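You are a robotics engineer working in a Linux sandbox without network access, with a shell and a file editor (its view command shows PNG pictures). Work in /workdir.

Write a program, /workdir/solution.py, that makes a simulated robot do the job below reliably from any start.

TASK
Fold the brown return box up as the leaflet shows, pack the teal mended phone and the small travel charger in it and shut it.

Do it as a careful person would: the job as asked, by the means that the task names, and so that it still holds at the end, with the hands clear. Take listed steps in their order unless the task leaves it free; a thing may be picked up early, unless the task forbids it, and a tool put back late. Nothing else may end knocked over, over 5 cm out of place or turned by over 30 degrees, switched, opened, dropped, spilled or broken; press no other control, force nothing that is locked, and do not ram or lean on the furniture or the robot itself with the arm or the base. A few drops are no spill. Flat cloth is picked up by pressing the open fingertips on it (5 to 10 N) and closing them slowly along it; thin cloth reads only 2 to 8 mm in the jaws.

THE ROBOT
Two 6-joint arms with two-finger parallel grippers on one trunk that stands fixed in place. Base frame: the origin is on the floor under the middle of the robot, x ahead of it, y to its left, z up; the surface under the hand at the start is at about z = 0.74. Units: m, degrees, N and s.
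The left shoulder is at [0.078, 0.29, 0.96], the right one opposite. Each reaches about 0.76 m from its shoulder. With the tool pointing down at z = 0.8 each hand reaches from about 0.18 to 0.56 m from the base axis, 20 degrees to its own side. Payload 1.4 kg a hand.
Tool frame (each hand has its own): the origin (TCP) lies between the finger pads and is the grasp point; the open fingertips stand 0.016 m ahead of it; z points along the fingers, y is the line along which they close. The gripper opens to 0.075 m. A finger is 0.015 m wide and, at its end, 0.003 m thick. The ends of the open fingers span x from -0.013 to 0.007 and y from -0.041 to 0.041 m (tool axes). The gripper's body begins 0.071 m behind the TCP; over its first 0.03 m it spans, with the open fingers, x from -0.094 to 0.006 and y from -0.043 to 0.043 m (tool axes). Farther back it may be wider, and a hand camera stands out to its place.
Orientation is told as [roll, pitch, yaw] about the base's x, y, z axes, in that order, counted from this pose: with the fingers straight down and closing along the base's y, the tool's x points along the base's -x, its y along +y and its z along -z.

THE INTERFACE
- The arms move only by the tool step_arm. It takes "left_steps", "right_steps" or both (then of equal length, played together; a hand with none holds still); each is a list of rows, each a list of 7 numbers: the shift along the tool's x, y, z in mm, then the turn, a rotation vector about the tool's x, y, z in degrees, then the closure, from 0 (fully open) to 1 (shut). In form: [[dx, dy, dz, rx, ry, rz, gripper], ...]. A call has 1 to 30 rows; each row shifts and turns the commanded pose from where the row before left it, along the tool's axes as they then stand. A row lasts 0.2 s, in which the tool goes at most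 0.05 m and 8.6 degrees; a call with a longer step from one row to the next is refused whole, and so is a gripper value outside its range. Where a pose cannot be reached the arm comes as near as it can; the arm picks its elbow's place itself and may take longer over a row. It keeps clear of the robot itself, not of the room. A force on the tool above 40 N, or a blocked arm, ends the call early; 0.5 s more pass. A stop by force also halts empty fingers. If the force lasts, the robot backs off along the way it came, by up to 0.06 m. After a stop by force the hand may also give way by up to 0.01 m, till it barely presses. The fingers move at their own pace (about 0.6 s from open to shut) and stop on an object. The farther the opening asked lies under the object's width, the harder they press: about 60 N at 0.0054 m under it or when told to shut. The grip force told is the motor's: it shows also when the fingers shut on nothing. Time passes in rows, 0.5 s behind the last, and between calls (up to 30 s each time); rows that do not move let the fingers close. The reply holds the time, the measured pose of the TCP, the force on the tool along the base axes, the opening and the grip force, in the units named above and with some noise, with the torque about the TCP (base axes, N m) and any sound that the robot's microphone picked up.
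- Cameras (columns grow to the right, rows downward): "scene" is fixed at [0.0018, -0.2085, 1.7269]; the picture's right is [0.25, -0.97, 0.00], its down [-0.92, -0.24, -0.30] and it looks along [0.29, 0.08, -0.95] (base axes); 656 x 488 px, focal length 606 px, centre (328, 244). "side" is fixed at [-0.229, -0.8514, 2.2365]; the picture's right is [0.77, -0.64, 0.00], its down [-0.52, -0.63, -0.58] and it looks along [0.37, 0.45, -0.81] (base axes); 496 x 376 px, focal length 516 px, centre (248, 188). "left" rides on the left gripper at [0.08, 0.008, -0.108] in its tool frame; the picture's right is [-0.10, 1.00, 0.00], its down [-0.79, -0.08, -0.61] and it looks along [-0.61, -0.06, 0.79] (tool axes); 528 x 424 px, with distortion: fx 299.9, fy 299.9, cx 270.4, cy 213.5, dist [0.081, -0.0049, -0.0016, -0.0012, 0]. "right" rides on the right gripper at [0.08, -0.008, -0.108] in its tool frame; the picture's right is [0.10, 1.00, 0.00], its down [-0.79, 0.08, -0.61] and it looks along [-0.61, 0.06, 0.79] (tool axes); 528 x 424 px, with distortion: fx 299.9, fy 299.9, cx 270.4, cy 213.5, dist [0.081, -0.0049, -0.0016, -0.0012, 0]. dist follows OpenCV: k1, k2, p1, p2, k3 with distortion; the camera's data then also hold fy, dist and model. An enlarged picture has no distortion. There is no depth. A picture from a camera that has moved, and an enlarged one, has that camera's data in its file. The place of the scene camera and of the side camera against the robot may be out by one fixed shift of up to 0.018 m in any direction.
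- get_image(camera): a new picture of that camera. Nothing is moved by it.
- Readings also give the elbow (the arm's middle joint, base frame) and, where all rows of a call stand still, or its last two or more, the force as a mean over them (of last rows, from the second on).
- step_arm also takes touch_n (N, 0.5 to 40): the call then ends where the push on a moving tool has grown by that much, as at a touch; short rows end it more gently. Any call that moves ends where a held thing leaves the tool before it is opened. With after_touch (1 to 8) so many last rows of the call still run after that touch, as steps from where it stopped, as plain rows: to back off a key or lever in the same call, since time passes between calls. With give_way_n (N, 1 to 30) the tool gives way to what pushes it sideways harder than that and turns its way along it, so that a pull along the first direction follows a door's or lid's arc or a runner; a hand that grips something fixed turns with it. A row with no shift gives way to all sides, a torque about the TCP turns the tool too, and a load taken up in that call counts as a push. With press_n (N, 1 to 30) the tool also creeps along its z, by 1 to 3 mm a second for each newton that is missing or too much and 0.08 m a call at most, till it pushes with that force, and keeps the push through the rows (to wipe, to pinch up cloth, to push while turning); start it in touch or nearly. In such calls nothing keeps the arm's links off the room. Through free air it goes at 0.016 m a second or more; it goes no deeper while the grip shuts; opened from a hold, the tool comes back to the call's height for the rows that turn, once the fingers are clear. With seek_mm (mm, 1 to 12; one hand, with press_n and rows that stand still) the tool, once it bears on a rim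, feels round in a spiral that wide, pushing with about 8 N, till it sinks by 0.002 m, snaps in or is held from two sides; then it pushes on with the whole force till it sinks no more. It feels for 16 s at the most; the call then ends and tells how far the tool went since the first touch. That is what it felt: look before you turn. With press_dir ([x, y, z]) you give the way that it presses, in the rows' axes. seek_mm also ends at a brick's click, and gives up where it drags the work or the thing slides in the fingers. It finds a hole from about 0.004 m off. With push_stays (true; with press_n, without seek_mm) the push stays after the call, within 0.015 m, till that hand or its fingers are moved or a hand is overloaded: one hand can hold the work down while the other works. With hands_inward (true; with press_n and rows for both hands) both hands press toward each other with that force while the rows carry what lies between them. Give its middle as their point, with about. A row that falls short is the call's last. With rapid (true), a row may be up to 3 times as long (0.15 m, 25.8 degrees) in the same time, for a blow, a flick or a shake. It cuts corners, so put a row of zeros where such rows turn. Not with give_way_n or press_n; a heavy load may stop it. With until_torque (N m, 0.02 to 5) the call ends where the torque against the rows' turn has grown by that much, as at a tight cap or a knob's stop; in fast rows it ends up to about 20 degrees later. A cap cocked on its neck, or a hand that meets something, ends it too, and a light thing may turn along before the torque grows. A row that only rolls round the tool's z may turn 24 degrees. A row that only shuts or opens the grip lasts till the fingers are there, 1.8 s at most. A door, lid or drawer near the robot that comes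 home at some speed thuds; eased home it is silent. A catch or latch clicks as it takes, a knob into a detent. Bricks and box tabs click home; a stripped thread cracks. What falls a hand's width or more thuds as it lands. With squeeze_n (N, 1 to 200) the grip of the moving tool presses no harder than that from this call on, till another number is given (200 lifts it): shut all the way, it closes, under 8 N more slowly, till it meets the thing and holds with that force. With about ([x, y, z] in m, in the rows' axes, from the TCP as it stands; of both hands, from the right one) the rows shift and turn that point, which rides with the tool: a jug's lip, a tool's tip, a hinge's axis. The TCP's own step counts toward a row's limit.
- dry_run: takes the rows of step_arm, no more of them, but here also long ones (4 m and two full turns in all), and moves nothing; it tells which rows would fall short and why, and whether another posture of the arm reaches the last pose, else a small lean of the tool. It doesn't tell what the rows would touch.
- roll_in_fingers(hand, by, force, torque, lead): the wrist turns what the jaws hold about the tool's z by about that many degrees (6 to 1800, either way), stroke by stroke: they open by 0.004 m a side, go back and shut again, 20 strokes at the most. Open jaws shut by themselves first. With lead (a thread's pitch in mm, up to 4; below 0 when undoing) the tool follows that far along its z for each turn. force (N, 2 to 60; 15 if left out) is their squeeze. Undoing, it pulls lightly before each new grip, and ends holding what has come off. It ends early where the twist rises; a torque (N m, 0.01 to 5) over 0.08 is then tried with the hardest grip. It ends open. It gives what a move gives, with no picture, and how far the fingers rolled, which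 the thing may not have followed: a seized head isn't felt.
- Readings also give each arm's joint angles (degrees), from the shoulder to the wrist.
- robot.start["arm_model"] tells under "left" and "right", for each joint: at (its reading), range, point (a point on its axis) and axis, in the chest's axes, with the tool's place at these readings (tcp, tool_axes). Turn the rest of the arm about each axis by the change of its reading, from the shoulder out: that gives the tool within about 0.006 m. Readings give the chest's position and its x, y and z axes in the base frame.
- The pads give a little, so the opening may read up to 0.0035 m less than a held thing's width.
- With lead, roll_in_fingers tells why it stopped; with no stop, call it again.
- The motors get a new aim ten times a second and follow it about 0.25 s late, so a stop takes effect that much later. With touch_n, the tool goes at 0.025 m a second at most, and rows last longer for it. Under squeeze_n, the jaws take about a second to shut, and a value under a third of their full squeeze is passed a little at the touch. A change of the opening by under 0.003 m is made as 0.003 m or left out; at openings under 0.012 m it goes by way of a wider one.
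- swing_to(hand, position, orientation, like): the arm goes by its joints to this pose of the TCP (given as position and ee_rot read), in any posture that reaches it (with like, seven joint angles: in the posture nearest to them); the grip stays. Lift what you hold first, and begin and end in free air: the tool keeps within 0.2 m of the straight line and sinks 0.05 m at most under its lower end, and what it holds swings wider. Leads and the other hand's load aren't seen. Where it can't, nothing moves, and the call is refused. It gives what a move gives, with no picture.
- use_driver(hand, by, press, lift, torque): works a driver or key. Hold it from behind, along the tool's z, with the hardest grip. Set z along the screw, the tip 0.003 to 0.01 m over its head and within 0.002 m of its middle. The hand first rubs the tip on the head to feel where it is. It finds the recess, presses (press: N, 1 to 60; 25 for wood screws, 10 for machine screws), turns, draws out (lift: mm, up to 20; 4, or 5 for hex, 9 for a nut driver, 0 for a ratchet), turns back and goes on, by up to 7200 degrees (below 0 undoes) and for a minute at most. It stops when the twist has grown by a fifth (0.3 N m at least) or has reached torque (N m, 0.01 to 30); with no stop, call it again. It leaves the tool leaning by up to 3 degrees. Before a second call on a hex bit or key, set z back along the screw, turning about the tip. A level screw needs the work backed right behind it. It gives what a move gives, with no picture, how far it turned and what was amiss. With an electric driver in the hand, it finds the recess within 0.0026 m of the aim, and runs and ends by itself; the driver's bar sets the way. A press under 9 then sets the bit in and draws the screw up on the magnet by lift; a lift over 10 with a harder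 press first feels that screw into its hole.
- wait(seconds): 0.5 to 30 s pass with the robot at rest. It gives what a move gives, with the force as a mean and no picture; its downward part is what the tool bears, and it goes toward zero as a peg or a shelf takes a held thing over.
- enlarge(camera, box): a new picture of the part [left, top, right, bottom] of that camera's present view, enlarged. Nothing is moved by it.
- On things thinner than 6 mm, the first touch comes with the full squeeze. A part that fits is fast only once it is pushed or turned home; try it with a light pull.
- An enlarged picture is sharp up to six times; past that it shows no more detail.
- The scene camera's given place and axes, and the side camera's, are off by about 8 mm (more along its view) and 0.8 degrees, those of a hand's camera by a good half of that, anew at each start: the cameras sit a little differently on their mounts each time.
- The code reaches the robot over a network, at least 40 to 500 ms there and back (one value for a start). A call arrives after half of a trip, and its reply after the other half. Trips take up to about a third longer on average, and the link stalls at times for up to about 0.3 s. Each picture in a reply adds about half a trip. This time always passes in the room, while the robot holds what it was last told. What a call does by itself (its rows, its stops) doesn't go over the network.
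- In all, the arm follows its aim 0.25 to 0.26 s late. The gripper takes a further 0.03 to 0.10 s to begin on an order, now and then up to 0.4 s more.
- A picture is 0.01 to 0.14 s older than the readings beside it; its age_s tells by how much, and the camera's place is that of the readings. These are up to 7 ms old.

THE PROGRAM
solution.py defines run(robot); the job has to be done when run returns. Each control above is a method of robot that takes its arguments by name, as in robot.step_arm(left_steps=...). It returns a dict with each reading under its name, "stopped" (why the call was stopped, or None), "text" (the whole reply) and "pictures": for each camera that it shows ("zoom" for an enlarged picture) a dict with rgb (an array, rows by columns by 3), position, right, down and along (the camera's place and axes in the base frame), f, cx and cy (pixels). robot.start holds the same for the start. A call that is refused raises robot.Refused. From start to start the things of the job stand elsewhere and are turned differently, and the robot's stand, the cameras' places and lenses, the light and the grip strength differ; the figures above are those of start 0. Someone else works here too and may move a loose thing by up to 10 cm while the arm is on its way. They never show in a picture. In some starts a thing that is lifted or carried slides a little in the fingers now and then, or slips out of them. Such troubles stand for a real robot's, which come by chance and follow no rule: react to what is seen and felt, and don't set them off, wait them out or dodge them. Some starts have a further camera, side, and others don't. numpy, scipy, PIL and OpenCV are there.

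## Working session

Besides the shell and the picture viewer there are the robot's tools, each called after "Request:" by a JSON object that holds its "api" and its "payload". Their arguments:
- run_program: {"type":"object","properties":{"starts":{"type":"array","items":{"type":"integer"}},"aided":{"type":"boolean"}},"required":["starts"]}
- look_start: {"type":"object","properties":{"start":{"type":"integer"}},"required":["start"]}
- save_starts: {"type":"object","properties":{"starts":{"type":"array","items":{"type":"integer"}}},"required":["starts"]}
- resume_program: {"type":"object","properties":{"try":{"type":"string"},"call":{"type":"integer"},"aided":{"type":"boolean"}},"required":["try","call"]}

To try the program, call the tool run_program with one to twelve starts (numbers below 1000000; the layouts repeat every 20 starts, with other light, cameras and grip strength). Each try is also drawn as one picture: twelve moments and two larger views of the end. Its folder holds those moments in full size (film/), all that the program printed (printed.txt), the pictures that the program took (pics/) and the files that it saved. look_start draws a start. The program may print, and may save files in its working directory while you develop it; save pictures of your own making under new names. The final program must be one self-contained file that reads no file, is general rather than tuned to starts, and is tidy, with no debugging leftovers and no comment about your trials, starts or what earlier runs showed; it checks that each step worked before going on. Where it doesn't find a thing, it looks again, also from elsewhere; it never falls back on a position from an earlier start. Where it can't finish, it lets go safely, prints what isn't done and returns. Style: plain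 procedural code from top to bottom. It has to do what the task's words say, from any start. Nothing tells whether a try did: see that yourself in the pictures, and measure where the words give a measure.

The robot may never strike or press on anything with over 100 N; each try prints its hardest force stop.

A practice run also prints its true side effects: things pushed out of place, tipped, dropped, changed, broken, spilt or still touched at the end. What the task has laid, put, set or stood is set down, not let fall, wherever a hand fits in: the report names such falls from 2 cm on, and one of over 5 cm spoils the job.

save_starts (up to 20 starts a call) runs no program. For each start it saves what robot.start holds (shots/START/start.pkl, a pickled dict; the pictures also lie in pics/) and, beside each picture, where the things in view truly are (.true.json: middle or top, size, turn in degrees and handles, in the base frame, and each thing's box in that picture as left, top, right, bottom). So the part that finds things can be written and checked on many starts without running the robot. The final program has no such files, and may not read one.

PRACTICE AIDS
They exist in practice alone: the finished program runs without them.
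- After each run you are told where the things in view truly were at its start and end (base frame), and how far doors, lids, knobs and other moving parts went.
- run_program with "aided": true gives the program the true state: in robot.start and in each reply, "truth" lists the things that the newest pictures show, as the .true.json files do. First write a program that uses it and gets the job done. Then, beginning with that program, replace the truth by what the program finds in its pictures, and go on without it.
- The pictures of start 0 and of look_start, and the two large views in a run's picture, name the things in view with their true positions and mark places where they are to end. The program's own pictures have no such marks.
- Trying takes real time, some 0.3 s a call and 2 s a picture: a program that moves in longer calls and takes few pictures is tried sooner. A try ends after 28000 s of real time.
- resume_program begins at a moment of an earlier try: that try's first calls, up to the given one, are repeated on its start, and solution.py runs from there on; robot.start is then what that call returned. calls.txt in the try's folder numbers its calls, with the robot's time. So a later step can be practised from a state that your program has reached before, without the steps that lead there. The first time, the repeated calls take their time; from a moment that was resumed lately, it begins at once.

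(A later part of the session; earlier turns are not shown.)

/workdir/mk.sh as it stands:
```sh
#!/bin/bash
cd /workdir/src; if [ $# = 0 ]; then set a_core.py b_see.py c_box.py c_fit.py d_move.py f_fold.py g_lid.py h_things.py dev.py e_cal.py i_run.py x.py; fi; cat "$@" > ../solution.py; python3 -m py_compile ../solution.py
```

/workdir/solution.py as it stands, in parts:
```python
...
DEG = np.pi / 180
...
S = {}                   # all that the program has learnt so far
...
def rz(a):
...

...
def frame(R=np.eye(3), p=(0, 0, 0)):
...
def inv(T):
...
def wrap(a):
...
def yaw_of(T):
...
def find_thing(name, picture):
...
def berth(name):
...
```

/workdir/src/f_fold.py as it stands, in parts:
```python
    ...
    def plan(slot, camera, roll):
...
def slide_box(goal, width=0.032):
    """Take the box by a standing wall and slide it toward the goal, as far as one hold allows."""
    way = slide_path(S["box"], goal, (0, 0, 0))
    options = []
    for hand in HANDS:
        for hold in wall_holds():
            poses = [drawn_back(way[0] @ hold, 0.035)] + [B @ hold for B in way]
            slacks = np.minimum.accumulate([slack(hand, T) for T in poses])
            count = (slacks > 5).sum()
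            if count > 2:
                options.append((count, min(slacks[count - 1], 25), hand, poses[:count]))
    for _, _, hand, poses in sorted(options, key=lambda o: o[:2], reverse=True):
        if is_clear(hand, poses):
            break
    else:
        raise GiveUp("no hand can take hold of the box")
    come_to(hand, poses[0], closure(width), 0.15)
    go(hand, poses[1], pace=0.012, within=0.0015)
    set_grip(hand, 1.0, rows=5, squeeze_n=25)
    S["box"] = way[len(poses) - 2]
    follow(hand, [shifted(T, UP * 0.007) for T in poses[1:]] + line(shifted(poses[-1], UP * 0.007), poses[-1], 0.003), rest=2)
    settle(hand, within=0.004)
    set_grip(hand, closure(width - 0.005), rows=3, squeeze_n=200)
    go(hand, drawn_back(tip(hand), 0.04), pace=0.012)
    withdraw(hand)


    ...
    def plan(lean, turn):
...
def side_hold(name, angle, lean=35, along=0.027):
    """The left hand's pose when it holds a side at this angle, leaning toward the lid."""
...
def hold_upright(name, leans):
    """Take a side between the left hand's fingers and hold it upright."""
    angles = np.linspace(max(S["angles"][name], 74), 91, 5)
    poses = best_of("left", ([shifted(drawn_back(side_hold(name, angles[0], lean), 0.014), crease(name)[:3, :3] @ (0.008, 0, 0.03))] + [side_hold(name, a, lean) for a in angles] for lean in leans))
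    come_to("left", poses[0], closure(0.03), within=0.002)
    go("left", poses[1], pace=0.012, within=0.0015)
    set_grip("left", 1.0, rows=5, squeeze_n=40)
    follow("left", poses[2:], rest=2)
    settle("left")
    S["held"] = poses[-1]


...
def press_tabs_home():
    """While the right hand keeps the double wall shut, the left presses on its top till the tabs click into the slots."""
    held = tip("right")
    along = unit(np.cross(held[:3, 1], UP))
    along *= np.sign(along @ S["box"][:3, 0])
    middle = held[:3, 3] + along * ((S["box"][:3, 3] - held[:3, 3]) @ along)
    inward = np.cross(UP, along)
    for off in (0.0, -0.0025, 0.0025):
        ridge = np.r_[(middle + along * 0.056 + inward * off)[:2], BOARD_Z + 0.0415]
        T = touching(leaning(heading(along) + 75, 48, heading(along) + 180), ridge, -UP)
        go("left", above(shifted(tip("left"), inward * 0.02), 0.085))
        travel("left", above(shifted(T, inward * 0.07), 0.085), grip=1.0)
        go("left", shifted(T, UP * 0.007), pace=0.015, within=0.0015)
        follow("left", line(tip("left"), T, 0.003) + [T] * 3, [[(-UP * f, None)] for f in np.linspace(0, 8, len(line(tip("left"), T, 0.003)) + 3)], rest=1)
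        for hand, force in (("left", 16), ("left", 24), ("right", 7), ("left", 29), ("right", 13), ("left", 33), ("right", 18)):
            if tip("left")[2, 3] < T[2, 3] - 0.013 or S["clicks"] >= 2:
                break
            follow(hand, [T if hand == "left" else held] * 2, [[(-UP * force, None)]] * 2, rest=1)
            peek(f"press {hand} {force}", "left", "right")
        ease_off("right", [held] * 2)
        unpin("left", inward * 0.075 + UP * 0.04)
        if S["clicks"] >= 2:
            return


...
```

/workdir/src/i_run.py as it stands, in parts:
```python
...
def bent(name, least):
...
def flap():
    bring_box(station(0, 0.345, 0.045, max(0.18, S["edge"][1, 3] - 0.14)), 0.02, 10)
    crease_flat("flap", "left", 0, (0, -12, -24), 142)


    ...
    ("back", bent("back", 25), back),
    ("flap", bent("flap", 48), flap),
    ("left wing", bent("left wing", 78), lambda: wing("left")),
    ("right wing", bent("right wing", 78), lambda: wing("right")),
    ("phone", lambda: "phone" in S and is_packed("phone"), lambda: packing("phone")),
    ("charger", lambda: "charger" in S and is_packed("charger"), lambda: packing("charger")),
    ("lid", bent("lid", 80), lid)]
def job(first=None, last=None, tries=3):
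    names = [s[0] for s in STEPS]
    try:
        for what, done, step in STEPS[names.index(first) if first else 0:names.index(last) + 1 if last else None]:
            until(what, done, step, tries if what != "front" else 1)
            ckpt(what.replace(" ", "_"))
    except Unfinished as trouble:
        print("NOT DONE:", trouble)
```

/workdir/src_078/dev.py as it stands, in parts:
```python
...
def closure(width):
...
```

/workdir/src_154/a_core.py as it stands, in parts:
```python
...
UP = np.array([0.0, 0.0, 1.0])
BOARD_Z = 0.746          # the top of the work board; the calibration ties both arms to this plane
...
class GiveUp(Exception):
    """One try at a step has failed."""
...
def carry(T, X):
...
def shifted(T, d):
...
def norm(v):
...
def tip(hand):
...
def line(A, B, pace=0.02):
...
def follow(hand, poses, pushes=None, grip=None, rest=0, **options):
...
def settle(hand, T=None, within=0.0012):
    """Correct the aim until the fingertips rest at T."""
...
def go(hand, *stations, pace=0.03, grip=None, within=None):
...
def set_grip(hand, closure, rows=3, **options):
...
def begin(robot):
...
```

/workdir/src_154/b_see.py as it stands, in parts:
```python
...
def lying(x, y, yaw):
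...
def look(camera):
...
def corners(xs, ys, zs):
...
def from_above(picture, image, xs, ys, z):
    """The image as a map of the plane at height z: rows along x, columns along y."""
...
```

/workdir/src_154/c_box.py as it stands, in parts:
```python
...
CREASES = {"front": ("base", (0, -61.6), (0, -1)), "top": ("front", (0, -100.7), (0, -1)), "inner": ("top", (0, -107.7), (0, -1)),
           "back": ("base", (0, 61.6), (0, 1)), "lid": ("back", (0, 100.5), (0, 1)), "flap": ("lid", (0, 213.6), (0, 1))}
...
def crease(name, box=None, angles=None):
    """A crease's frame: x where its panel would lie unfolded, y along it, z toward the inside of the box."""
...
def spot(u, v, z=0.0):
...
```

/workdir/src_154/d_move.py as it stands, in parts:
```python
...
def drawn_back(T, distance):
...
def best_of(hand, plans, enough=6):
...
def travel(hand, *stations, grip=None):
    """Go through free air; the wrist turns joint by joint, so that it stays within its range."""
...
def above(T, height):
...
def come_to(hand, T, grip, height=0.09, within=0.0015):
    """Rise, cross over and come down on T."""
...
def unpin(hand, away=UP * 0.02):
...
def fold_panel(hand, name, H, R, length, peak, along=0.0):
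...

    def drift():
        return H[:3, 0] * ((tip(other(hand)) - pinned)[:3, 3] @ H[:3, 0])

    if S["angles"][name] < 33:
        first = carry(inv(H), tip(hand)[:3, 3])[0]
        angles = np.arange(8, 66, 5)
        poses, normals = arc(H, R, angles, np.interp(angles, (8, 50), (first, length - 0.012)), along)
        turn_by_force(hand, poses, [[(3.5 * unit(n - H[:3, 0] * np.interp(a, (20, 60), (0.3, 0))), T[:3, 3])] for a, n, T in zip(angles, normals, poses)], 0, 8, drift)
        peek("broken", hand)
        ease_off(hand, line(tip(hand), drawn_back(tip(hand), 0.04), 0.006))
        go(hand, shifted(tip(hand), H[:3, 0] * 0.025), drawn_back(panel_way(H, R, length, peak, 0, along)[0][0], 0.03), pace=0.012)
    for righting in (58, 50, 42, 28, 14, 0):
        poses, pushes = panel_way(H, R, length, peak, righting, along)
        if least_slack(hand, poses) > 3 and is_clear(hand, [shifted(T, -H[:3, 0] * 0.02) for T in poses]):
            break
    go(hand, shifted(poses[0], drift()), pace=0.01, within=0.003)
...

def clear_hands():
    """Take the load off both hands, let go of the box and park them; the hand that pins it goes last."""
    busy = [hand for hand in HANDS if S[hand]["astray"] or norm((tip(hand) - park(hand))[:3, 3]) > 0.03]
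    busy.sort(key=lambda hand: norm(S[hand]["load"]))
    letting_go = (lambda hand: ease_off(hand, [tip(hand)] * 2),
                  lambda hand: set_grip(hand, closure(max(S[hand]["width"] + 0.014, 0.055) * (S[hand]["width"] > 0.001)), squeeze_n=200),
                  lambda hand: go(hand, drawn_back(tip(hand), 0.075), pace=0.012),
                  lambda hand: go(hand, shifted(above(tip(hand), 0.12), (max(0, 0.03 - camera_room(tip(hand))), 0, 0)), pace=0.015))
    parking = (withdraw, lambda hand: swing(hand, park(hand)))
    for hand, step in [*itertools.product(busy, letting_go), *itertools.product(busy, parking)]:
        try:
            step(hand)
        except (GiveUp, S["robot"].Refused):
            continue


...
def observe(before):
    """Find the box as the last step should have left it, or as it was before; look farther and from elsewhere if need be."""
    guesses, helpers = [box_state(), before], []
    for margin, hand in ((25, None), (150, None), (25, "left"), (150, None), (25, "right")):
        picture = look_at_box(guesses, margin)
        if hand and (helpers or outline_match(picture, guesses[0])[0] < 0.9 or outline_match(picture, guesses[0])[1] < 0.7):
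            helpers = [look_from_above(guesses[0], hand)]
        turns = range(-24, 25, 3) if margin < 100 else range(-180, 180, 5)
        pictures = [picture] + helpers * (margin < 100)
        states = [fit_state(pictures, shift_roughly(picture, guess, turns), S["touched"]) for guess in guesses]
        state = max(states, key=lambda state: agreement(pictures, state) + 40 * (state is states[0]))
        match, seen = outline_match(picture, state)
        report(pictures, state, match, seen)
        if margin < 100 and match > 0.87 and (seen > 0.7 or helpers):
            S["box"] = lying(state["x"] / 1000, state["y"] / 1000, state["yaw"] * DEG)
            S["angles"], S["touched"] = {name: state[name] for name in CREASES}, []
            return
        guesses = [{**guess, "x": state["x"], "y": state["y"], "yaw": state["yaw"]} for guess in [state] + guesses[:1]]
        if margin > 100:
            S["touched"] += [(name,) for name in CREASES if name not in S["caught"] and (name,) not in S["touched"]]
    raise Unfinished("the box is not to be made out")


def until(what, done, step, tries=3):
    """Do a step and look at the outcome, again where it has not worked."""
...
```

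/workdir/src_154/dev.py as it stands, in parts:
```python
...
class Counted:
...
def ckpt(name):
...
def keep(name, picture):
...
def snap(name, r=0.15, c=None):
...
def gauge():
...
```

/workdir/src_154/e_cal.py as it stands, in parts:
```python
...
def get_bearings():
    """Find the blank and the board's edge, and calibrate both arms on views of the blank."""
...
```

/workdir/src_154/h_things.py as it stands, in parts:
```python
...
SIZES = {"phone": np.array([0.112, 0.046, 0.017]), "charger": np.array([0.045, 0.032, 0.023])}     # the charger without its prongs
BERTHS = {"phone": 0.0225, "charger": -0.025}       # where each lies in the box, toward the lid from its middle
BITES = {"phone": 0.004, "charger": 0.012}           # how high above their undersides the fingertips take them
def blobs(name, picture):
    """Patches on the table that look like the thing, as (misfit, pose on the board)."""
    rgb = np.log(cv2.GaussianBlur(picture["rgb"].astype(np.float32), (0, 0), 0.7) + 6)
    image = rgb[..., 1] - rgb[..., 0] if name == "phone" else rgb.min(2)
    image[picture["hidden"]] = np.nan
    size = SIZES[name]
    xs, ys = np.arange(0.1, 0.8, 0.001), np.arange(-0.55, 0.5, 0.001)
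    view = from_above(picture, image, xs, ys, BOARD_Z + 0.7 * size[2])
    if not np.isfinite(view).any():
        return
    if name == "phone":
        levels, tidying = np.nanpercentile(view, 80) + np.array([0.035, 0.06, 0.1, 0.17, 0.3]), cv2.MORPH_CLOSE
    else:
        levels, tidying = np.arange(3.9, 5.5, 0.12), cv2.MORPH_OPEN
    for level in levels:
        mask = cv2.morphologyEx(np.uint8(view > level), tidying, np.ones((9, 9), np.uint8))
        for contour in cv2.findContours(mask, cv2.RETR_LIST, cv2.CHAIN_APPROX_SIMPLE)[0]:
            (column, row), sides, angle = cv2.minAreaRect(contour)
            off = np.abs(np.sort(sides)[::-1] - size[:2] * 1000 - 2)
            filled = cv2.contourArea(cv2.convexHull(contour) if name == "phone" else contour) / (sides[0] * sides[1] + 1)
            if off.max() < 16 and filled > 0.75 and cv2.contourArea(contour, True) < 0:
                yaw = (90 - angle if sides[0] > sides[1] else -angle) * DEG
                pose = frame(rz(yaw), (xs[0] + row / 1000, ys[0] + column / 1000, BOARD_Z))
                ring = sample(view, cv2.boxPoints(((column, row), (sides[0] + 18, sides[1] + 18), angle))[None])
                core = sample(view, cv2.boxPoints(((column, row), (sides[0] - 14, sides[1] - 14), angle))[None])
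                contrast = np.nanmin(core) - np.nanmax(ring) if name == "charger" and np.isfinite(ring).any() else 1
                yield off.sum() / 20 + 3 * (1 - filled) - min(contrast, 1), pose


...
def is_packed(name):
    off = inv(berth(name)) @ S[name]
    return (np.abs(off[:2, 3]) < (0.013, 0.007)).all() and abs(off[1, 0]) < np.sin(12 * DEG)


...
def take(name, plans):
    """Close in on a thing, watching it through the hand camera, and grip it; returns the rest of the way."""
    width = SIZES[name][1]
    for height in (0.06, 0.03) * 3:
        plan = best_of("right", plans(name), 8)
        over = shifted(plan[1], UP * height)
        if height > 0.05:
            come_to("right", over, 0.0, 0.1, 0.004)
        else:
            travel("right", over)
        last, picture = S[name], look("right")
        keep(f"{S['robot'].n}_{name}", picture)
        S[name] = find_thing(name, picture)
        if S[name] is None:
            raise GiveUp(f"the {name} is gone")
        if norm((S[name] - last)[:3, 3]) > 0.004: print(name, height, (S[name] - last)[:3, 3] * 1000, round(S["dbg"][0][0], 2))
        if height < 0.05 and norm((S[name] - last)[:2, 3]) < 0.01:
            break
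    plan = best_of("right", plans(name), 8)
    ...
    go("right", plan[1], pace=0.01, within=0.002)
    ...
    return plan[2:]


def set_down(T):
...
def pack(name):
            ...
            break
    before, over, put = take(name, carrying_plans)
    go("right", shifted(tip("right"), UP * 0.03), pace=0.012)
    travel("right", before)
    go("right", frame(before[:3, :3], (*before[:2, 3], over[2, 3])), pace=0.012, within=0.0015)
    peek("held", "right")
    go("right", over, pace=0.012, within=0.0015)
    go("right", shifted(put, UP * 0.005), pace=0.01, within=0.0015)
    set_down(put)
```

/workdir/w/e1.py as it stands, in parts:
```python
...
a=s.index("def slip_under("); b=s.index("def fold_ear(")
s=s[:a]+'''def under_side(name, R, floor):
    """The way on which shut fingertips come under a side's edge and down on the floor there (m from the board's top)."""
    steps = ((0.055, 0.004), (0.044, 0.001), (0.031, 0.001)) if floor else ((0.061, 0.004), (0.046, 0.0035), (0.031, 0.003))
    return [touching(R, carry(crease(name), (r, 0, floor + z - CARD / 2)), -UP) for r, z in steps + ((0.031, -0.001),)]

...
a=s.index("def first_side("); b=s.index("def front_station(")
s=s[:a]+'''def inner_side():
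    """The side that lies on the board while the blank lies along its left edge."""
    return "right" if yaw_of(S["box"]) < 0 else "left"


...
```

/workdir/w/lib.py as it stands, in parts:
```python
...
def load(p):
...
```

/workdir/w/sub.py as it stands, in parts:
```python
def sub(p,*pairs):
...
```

View /workdir/w/m.png

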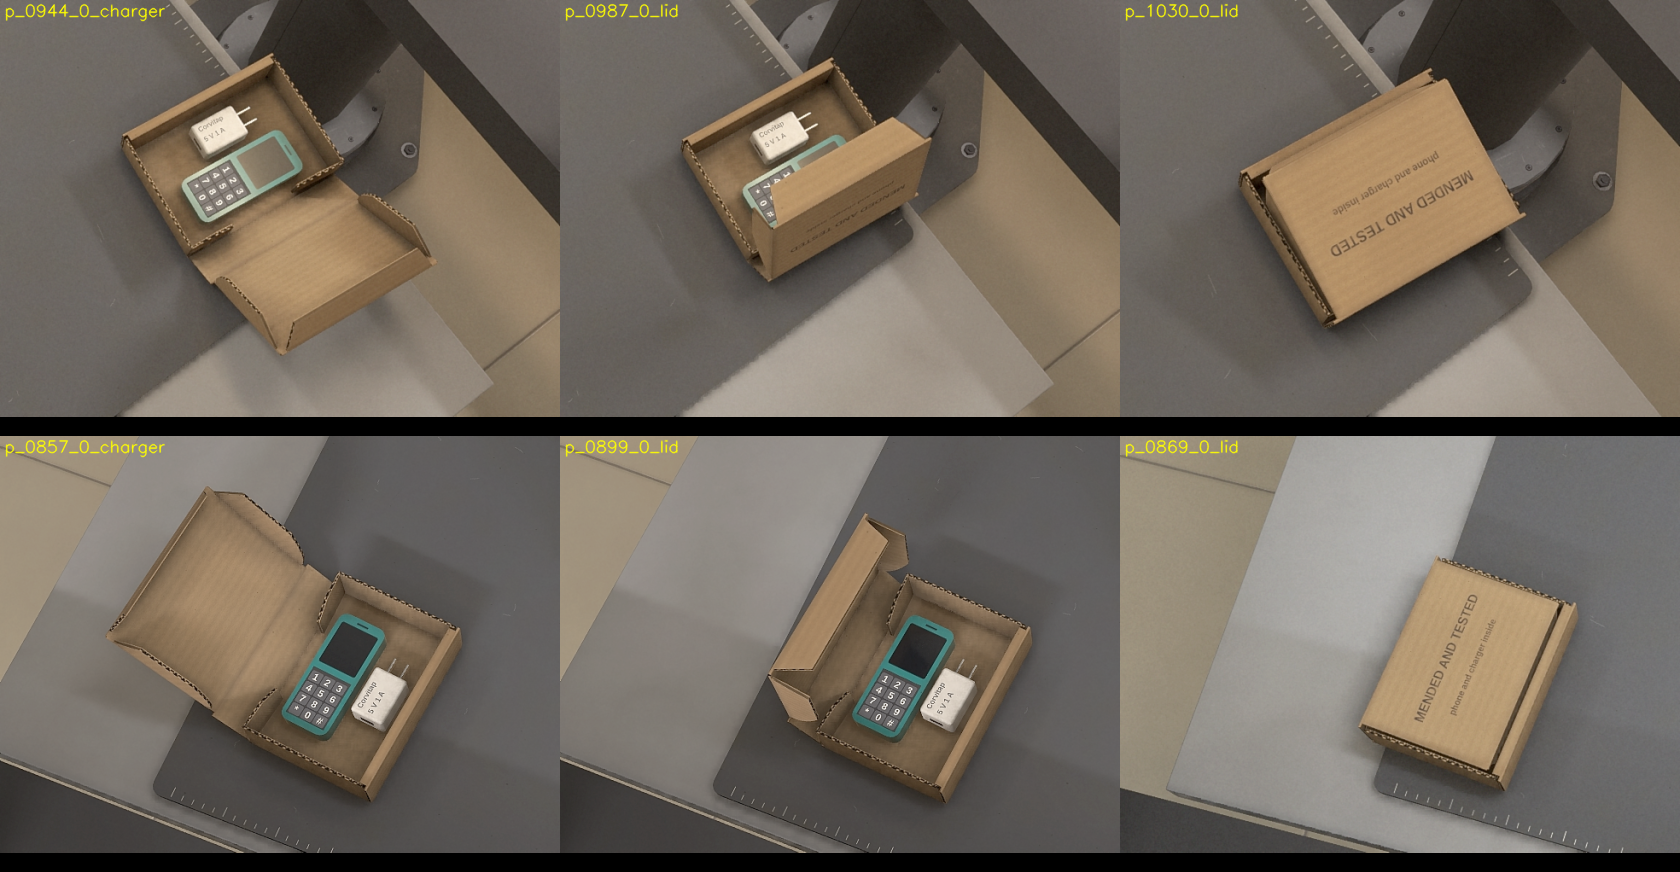

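```bash
cd /workdir; sed -n 19,40p runs/154_start22/printed.txt | cut -c1-210; echo; sed -n 11,18p runs/154_start21/printed.txt | cut -c1-210; echo; sed -n 11,30p runs/154_start29/printed.txt | cut -c1-210; echo; sed -n 19,36p runs/154_start39/printed.txt | cut -c1-210; echo;  sed -n 17,23p runs/154_start23/printed.txt | cut -c1-210
```

```text
583 front 409,184,1
602 move t 343,142,0
645 back 344,139,1 bk 46(42)
f 4.2 r 58 f 0.0 c 0 711 flap 344,139,0 flap 75(76)
727 move t 489,174,90
f 5.6 r 50 f 2.1 c 0 794 left w 492,178,92 Lwing 70(70)
r 50 f 0.0 c 0 838 left w 492,178,92
r 50 f 0.0 c 0 880 left w 492,178,92
NOT DONE: could not left wing

496 back m92/100 341,69,0 ERR [ 0.3 -1.7  0.2] bk 42(41) lid 7(9)
f 6.3 [ the other arm] r 50 f 2.1 c 0 567 flap m95/100 342,74,-1 flap 36(76!)
[ the other arm] r 50 f 0.0 c 0 611 flap 341,75,-1 ERR [-0.2  1.8  0.3] bk 34(36) flap 76(79)
628 move t 487,114,90
f 7.7 [ the other arm] r 50 f 3.5 c -1 696 left w 491,121,93 Lwing 70
[ the other arm] r 50 f 0.0 c 0 741 left w 491,121,93
[ the other arm] r 50 f 0.0 c 0 782 left w 491,121,93 Lwing 93
f 7.0 r 58 f 2.1 c -1 856 right  495,116,91 Rwing 91(92)

500 back 345,20,1 bk 44(41)
f 4.2 r 58 f 6.3 c 0 574 flap 347,21,1 flap 72(79!)
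596 move t 475,68,89 flap 72(79!)
f 3.5 [ the other arm] r 50 f 3.5 c 0 659 left w 481,73,92 flap 72(79!) Lwing 83
f 5.6 r 58 Could not right wing this time: a crease does not yield
745 right  475,64,86 Rwing 101(103)
764 move t 345,111,-6
phone 0.06 [ 2.9 -3.8  0. ] -0.47
800 phone 345,111,-6
835 charge 345,111,-6
charger 0.06 [4.7 5.8 0. ] -0.27
blocked r[ -1 -26  32] w31 F[-2 -5 18] box-4-56+1t0 | bk 37, fr 89, LfrE 90, Lside 89, lid 3, RfrE 90, Rwing 103, Rside 89, top 86 
off pack:1897/packing [-1.5 -0.8 12.3] [52.7 53.1 67.9 55.4  8.1 55.1] [ 0.2  6.1  1.3 -5.9  0.2  0.2] [-0.2  1.4  0.1 -1.5 -0.  -0. ] 0.012
Could not charger this time: something is in the way of the right hand
875 charge 335,55,-5
892 move t 346,108,-6
[e robot's body] [e robot's body] [e robot's body] [e robot's body] [e robot's body] [e robot's body] [e robot's body] [e robot's body] [e robot's body] [e robot's body] [e robot's body] [e robot's body] [e rob
933 charge 346,108,-6
Traceback (most recent call last):

543 move t 377,139,-3 flap 68(0!)
586 back 375,135,-3 bk 39(41) flap 26(1!)
STOP crease_fl:1689/flap row 23 (right hand): the arm was blocked (hand on something
Could not flap this time: stopped in row 23 (right hand): the arm was blocked (hand on something outside); the commanded pose is now the measured one
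629 flap 375,134,-3
f 5.6 r 58 f 0.7 c 1 699 flap 379,141,-2 flap 79(77)
717 move t 527,137,90
f 6.3 r 50 f 1.4 c 0 781 left w 529,141,92 Lwing 91
Could not right wing this time: a crease does not yield
844 right  520,132,85 Rwing 34(32)
862 move t 527,137,90
r 58 f 1.4 c 1 911 right  528,135,89 Rwing 96(93)
928 move t 380,116,-6 flap 83(72!)
Could not phone this time: the phone is gone
949 phone 380,116,-6 ERR [-1.6  1.1 -0.2] flap 83(72!)
Traceback (most recent call last):

528 back 344,72,-1 ERR [-1.9 -0.4 -0.2] bk 43(42) lid 7(8)
f 5.6 [ the other arm] r 50 f 0.0 c 1 598 flap 344,74,-1 flap 76(78)
617 move t 480,115,91
f 6.3 [ the other arm] [ the other arm] r 42 f 0.0 c 0 686 left w 483,119,92 ERR [ 0.  -1.6 -0.2] Lwing 89
f 7.7 r 58 f 2.1 c 2 760 right  487,116,90 ERR [ 0.  -2.  -0.7] Rwing 84(81)
778 move t 349,110,-5
phone 0.03 [-4.6 -0.9  0. ] -0.55
```

```bash
cd /workdir; ls runs/154_start29/p_*png | tail -14 | xargs -n1 basename | tr '\n' ' '; ls runs/154_start39/p_*png | tail -4| xargs -n1 basename | tr '\n' ' '; ls runs/154_start29/pics | tail -22 | tr '\n' ' '; python3 w/t62.py 154_start29 835 852 862 | cut -c1-130; python3 w/mont.py 3 560 1.3 runs/154_start29/p_0835_0*.png runs/154_start29/p_84*_charger.png runs/154_start29/p_*_blocked.png runs/154_start29/p_0875_0*.png runs/154_start39/p_9*_phone.png
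```

```text
p_0764_0_move_the_box.png p_0800_0_phone.png p_0835_0_charger.png p_0875_0_charger.png p_0892_0_move_the_box.png p_0933_0_charger.png p_771_phone.png p_774_phone.png p_807_charger.png p_810_charger.png p_842_charger.png p_845_charger.png p_866_blocked.png p_924_charger.png p_0949_0_phone.png p_171_blocked.png p_937_phone.png p_940_phone.png 926_right.json 926_right.png 935_zoom.json 935_zoom.png 953_zoom.json 953_zoom.png 954_zoom.json 954_zoom.png 955_zoom.json 955_zoom.png 957_right.json 957_right.png 959_right.json 959_right.png 961_right.json 961_right.png 963_right.json 963_right.png 985_right.json 985_right.png 994_zoom.json 994_zoom.png 852 r set_grip:401/tak at [ +5.9 -24.4 +15.9] goal [ +5.6 -26.4 +14.4] F [+1.6 +1.4 +7.5] z [+0.2 +0.0 -1.0] x [-1.0 -0.0 -0.2]
853 r pack:1892/packin at [ +7.0 -25.7 +44.3] goal [ +5.9 -24.4 +45.9] F [+0.5 +0.1 -1.1] z [+0.2 +0.0 -1.0] x [-1.0 -0.0 -0.2]
854 r pack:1893/packin at [ -2.1 -94.7 +39.6] goal [ +0.0 -91.0 +42.4] F [+0.9 +2.4 -1.0] z [+0.2 -0.0 -1.0] x [-1.0 +0.0 -0.2]
855 r pack:1894/packin at [ -1.9 -93.6 +59.7] goal [ -0.0 -91.0 +61.4] F [+0.1 -1.5 -1.5] z [+0.2 -0.0 -1.0] x [-1.0 -0.0 -0.2]
856 r pack:1894/packin at [ +0.2 -88.8 +64.0] goal [ -0.0 -91.0 +61.4] F [-1.3 -2.7 -0.8] z [+0.2 +0.0 -1.0] x [-1.0 -0.0 -0.2]
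857 r pack:1894/packin at [ -1.5 -93.1 +60.0] goal [ -0.0 -91.0 +61.4] F [-0.4 +0.6 +0.8] z [+0.2 -0.0 -1.0] x [-1.0 -0.0 -0.2]
858 r pack:1894/packin at [ -1.3 -93.8 +58.0] goal [ -0.0 -91.0 +61.4] F [+1.1 +1.4 -0.9] z [+0.2 -0.0 -1.0] x [-1.0 -0.0 -0.2]
859 r pack:1896/packin at [ -1.0 -27.8 +59.4] goal [ +0.0 -25.0 +61.4] F [-0.7 -2.3 -0.9] z [+0.2 -0.0 -1.0] x [-1.0 -0.0 -0.2]
860 r pack:1896/packin at [ -0.5 -26.4 +60.0] goal [ +0.0 -25.0 +61.4] F [-1.5 -2.3 -0.2] z [+0.2 -0.0 -1.0] x [-1.0 -0.0 -0.2]
861 r pack:1896/packin at [ +1.0 -26.4 +59.8] goal [ +0.0 -25.0 +61.4] F [+0.7 +1.1 -0.9] z [+0.2 -0.0 -1.0] x [-1.0 +0.0 -0.2]
862 r pack:1896/packin at [ +0.5 -25.9 +60.1] goal [ +0.0 -25.0 +61.4] F [+1.4 +2.1 -1.1] z [+0.2 +0.0 -1.0] x [-1.0 +0.0 -0.2]
```

View /workdir/w/m.png

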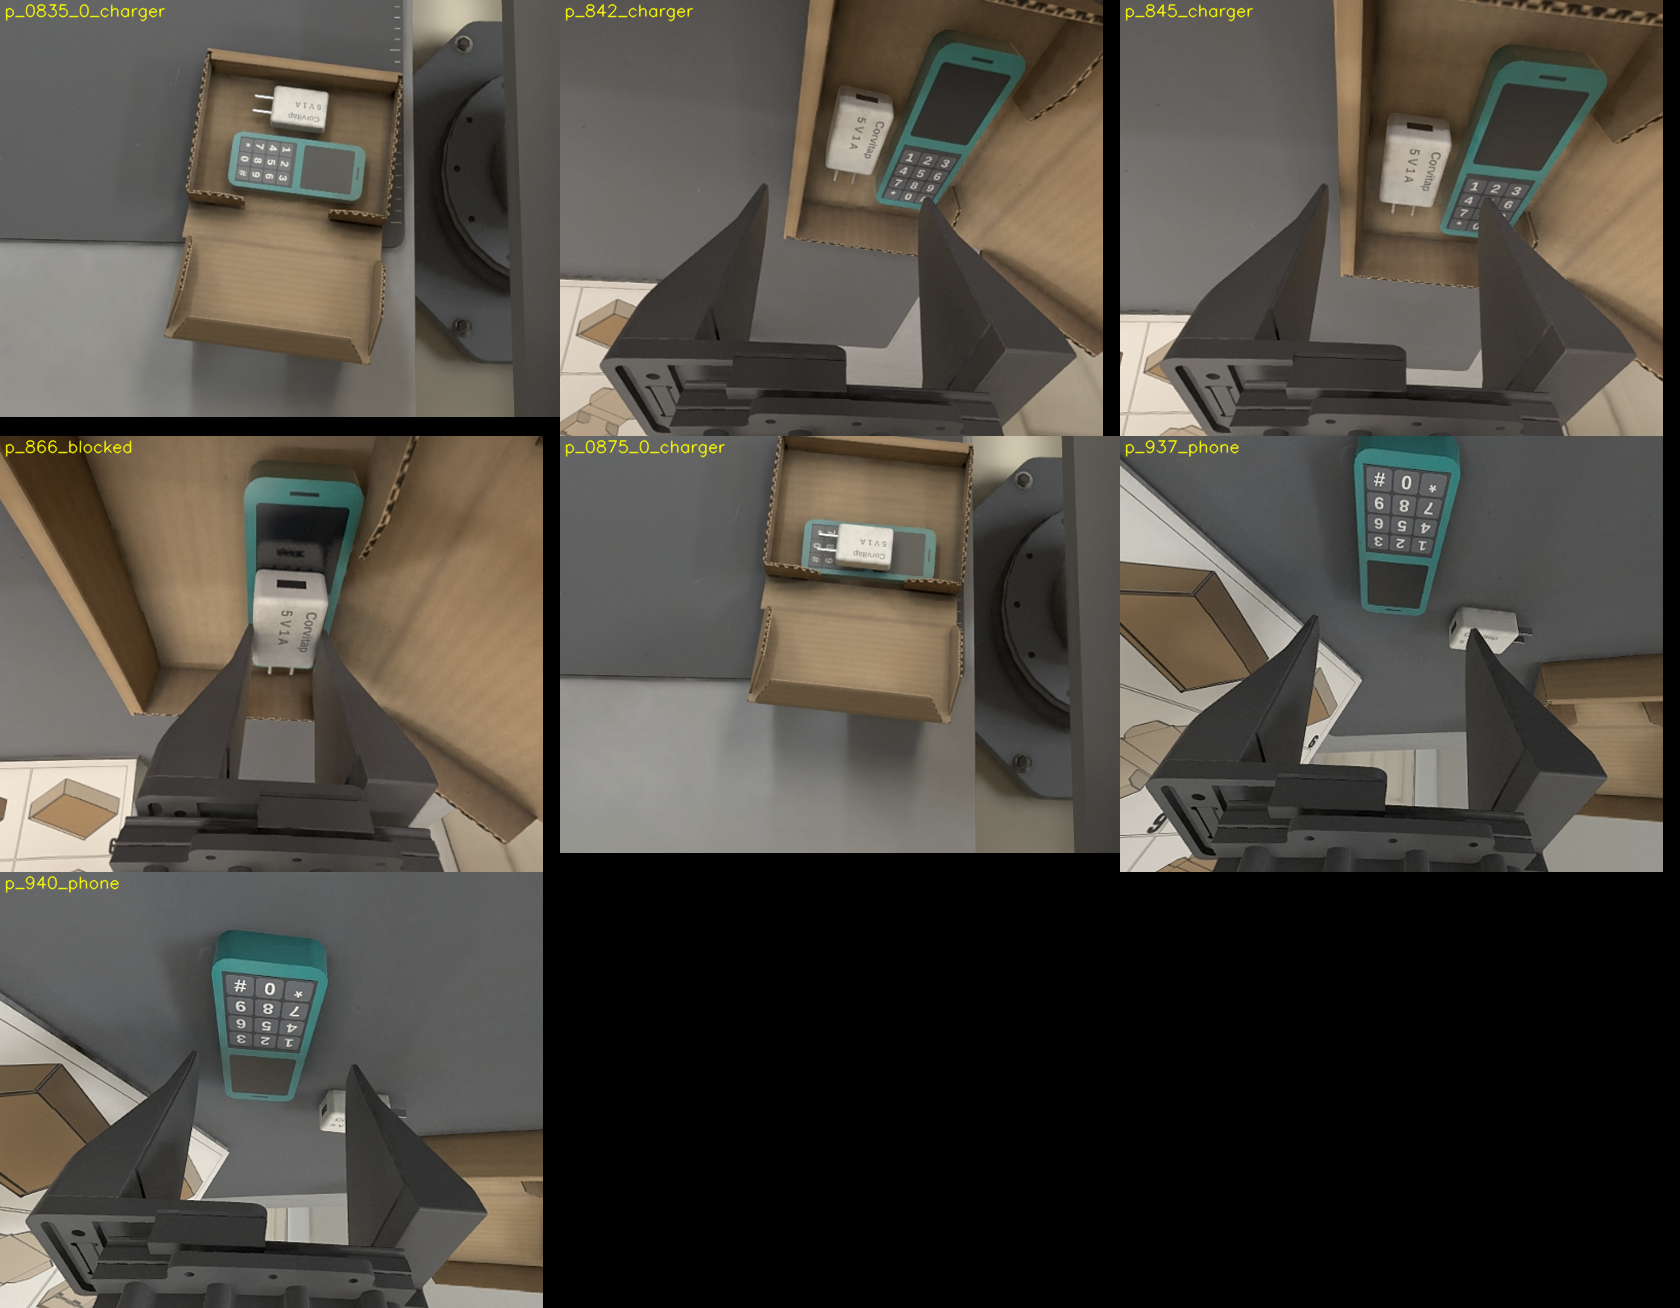

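```bash
cd /workdir; ls runs/*/p_*_phone.pkl runs/*/p_*_charger.pkl | grep -v "p_0" | wc -l; cat > w/t67.py <<'E'
import sys, pickle, glob; sys.path.insert(0, "/workdir")
from solution import *
st,_=pickle.load(open("/workdir/runs/154_start29/ck_835.pkl","rb")); S.update(st)
for n in ("phone","charger"):
    off=inv(berth(n))@S[n]; print(n, off[:2,3]*1000, yaw_of(off)/DEG)
res={"phone":[],"charger":[]}
for f in sorted(glob.glob("/workdir/runs/*/p_[1-9]*_phone.pkl")+glob.glob("/workdir/runs/*/p_[1-9]*_charger.pkl")):
    p,t,s=pickle.load(open(f,"rb")); name=f.split("_")[-1][:-4]
    key=[k for k in t if name in k]
    if not key or "gauge" not in s or "hand" not in p: continue
    S["box"]=s["box"]; S.pop("phone",None)
    T=s["gauge"]@frame(rz(t[key[0]]["yaw"]*DEG),t[key[0]]["centre"])
    P=find_thing(name,p)
    if P is None: print("MISS",f[14:]); continue
    D=inv(T)@P; e=np.r_[D[:2,3]*1000, wrap(2*yaw_of(D))/2/DEG, S["dbg"][0][0]]; res[name].append(e)
    if abs(e[1])>4 or abs(e[2])>5 or (name=="phone" and abs(e[0])>5): print(f[14:],e)
for n,r in res.items(): print(n,len(r),np.abs(r).mean(0),np.abs(r).max(0))
E
python3 w/t67.py
```

```text
39
phone [-3.2 -1.8] -0.269801616668706
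charger [ 0.8 -7.6] 6.249999999999996
140_start8/p_811_charger.pkl [-4.3 -5.9 -0.1  0.3]
154_start23/p_787_phone.pkl [-5.8 -1.3 -0.5 -0.6]
154_start23/p_790_phone.pkl [-9.8 -3.7 -0.2 -0.5]
154_start23/p_827_charger.pkl [-8.   4.5 -0.3 -0.4]
154_start23/p_830_charger.pkl [-8.   6.1 -0.3 -0.2]
154_start29/p_771_phone.pkl [-2.7 -5.3  0.3 -0.5]
154_start29/p_774_phone.pkl [-3.5 -4.5  0.6 -0.4]
154_start29/p_807_charger.pkl [-5.7 -4.8  0.4 -0.2]
154_start29/p_810_charger.pkl [-6.7 -4.2  0.4 -0. ]
MISS 154_start29/p_924_charger.pkl
MISS 154_start39/p_940_phone.pkl
phone 19 [2.1 1.9 0.4 0.5] [9.8 5.3 2.2 0.6]
charger 16 [8.1 2.6 0.5 0.3] [11.9  6.1  1.4  0.5]
```

```bash
cd /workdir; cat > w/e2.py <<'E'
from sub import sub
sub("h_things.py",
("""    view = from_above(picture, image, xs, ys, BOARD_Z + 0.7 * size[2])
""","""    view = np.min([from_above(picture, image, xs, ys, BOARD_Z + share * size[2]) for share in ((0.3, 0.9) if name == "phone" else (0.8,))], 0)
"""),
("""    off = inv(berth(name)) @ S[name]
    return (np.abs(off[:2, 3]) < (0.013, 0.007)).all() and abs(off[1, 0]) < np.sin(12 * DEG)
""","""    \"\"\"Whether the thing lies in the box, clear of where the lid's wings and flap come down.\"\"\"
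    if name not in S:
        return False
    u, v, _ = carry(inv(S["box"]) @ S[name], corners((-500, 500), (-500, 500), (0,)) * SIZES[name]).T
    return np.abs(u).max() < 0.072 and v.min() > -0.053 and v.max() < 0.06
"""),
('''BERTHS = {"phone": 0.0225, "charger": -0.025} ''','''BERTHS = {"phone": 0.0225, "charger": -0.024} '''),
("""        S[name] = find_thing(name, picture)
        if S[name] is None:
            raise GiveUp(f"the {name} is gone")
""","""        seen = find_thing(name, picture)
        if seen is None and height > 0.05:
            raise GiveUp(f"the {name} is gone")
        S[name] = last if seen is None else seen
"""),
("""        if norm((S[name] - last)[:3, 3]) > 0.004: print""","""        if norm((S[name] - last)[:3, 3]) > 0.006: print"""),
("""    before, over, put = take(name, carrying_plans)
    go("right", shifted(tip("right"), UP * 0.03), pace=0.012)
    travel("right", before)
    go("right", frame(before[:3, :3], (*before[:2, 3], over[2, 3])), pace=0.012, within=0.0015)
    peek("held", "right")
    go("right", over, pace=0.012, within=0.0015)
    go("right", shifted(put, UP * 0.005), pace=0.01, within=0.0015)
    set_down(put)
""","""    before, over, put = take(name, carrying_plans)
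    taken = tip("right")
    try:
        if (np.abs(inv(S["box"]) @ S[name])[:2, 3] > (0.1, 0.08)).any():
            go("right", shifted(taken, UP * 0.03), pace=0.012)
            travel("right", before)
        go("right", above(tip("right"), over[2, 3] - BOARD_Z), pace=0.012, within=0.002)
        peek("held", "right")
        travel("right", over)
        settle("right", within=0.0015)
        go("right", shifted(put, UP * 0.005), pace=0.01, within=0.0015)
    except GiveUp:
        come_to("right", shifted(taken, UP * 0.005), None, 0.07)
        set_down(taken)
        raise
    set_down(put)
"""))
sub("i_run.py",
('''lambda: "phone" in S and is_packed("phone")''','''lambda: is_packed("phone")'''),
('''lambda: "charger" in S and is_packed("charger")''','''lambda: is_packed("charger")'''),
("(0, -12, -24), 142)","(0, -12, -24), 120)"),
('bent("flap", 48)','bent("flap", 42)'),
("""            until(what, done""","""            S["trace"] = S.get("traces", {}).get(what)
            until(what, done"""))
sub("d_move.py",
("""set_grip(hand, closure(max(S[hand]["width"] + 0.014, 0.055) * (S[hand]["width"] > 0.001)), squeeze_n=200),""",
"""set_grip(hand, closure(opening(hand)), squeeze_n=200),"""),
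("""def clear_hands():
""","""def opening(hand):
    \"\"\"How far a hand has to open to come free: card that is not locked yet springs after the fingers.\"\"\"
    width = S[hand]["width"]
    if width < 0.001:
        return 0.0
    return width + 0.014 if "front" in S["caught"] and S[hand]["grip"] == 1 else max(width + 0.014, 0.055)


def clear_hands():
"""),
("""S["touched"] += [(name,) for name in CREASES if name not in S["caught"] and (name,) not in S["touched"]]""",
"""S["touched"] += [(name,) for name in CREASES if S["angles"][name] > 0 and name not in S["caught"] and (name,) not in S["touched"]]"""),
("""turns = range(-24, 25, 3) if margin < 100 else range(-180, 180, 5)""","""turns = range(-24, 25, 3) if margin < 100 else range(-90, 91, 5)"""),
("""S["box"] = lying(state["x"] / 1000""","""S["box"] = lying(state["x"] / 1000"""),
("zip(angles, normals, poses)], 0, 8, drift)","zip(angles, normals, poses)], 0, 10, drift)"))
sub("f_fold.py",
("""    follow(hand, [shifted(T, UP * 0.007) for T in poses[1:]] + line(shifted(poses[-1], UP * 0.007), poses[-1], 0.003), rest=2)
""","""    lifted = [shifted(T, UP * 0.007) for T in poses[1:]]
    for i in range(0, len(lifted), 6):
        follow(hand, lifted[i:i + 6])
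        S["lag"] = max(S.get("lag", 0), norm((tip(hand) - S[hand]["goal"])[:3, 3]))
        if norm((tip(hand) - S[hand]["goal"])[:3, 3]) > 0.016 or S[hand]["width"] < 0.0008:
            raise GiveUp("the box does not come along")
    print("lag", round(S.pop("lag") * 1000), end=" ")
    follow(hand, line(lifted[-1], poses[-1], 0.003), rest=2)
"""),
("""    angles = np.linspace(max(S["angles"][name], 74), 91, 5)
    poses = best_of("left", ([shifted(drawn_back(side_hold(name, angles[0], lean), 0.014), crease(name)[:3, :3] @ (0.008, 0, 0.03))] + [side_hold(name, a, lean) for a in angles] for lean in leans))
""","""    def plan(first, lean):
        holds = [side_hold(name, angle, lean) for angle in np.linspace(max(S["angles"][name], first), 91, 5)]
        return [shifted(drawn_back(holds[0], 0.014), crease(name)[:3, :3] @ (0.008, 0, 0.03))] + holds

    poses = best_of("left", (plan(first, lean) for first in (74, 78, 82) for lean in leans))
"""),
("""        unpin("left", inward * 0.075 + UP * 0.04)
""","""        peek("snag0", "left", "right"); snap("snag0", 0.13, spot(0, 0, 50))
        unpin("left", inward * 0.075 + UP * 0.04)
        peek("snag1", "left", "right"); snap("snag1", 0.13, spot(0, 0, 50)); keep("snag_r", look("right"))
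"""))
s=open('/workdir/src/dev.py').read()
s+='''

def to_file(f):
    import contextlib
    def g(*a):
        if not S.get("tofile") or a[0] == "blocked": return f(*a)
        with open("trace.txt", "a") as out, contextlib.redirect_stdout(out):
            if f.__name__ != "peek": print(S["robot"].n, end=" ")
            return f(*a)
    return g


peek, polar, trace = to_file(peek), to_file(polar), to_file(trace)
'''
open('/workdir/src/dev.py','w').write(s)
E
cd w; python3 e2.py; cd ..; cat > src/full.py <<'E'


def run(robot):
    begin(Counted(robot))
    get_bearings()
    gauge()
    ckpt("cal")
    S["peeks"] = ["blocked", "snag", "rocked", "let go"]
    S["mute"] = ["back ear", "inner"]
    S["tofile"] = True
    S["traces"] = {"left wing": "polar", "right wing": "polar", "lid": "left"}
    S["watch"] = ["back", "lid", "wing"]
    job()
E
cp src/full.py src/x.py; ./mk.sh; python3 w/t67.py; ls w/*.py | tr '\n' ' '; grep -l "find_thing" w/*.py
```

```text
phone [-3.2 -1.8] -0.269801616668706
charger [ 0.8 -8.6] 6.249999999999996
140_start8/p_811_charger.pkl [-2.7 -5.7 -0.1  0.2]
154_start23/p_787_phone.pkl [-6.9 -1.5 -0.4 -0.9]
154_start23/p_790_phone.pkl [-10.8  -4.2  -0.7  -0.9]
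154_start23/p_827_charger.pkl [-9.1  4.4 -0.3 -0.4]
154_start23/p_830_charger.pkl [-9.2  5.9 -0.7 -0.3]
154_start29/p_771_phone.pkl [-1.7 -5.   0.4 -0.7]
154_start29/p_807_charger.pkl [-6.5 -4.9  0.4 -0.3]
154_start29/p_810_charger.pkl [-7.8 -4.5  0.3 -0.1]
MISS 154_start29/p_924_charger.pkl
phone 20 [2.3 1.9 0.4 0.8] [10.8  5.   1.9  0.9]
charger 16 [8.  2.6 0.5 0.3] [10.8  5.9  1.7  0.5]
w/base.py w/crop.py w/e1.py w/e2.py w/feat.py w/geo.py w/kin.py w/lay.py w/lib.py w/logs.py w/mont.py w/off.py w/rect.py w/sol_a.py w/sub.py w/t1.py w/t10.py w/t11.py w/t12.py w/t13.py w/t14.py w/t15.py w/t2.py w/t20.py w/t21.py w/t22.py w/t23.py w/t24.py w/t25.py w/t26.py w/t27.py w/t28.py w/t29.py w/t3.py w/t30.py w/t31.py w/t32.py w/t33.py w/t34.py w/t4.py w/t40.py w/t41.py w/t42.py w/t43.py w/t5.py w/t50.py w/t51.py w/t52.py w/t53.py w/t54.py w/t55.py w/t56.py w/t6.py w/t60.py w/t61.py w/t62.py w/t63.py w/t64.py w/t65.py w/t66.py w/t67.py w/t7.py w/t8.py w/t9.py w/e2.py
w/sol_a.py
w/t2.py
w/t67.py
```

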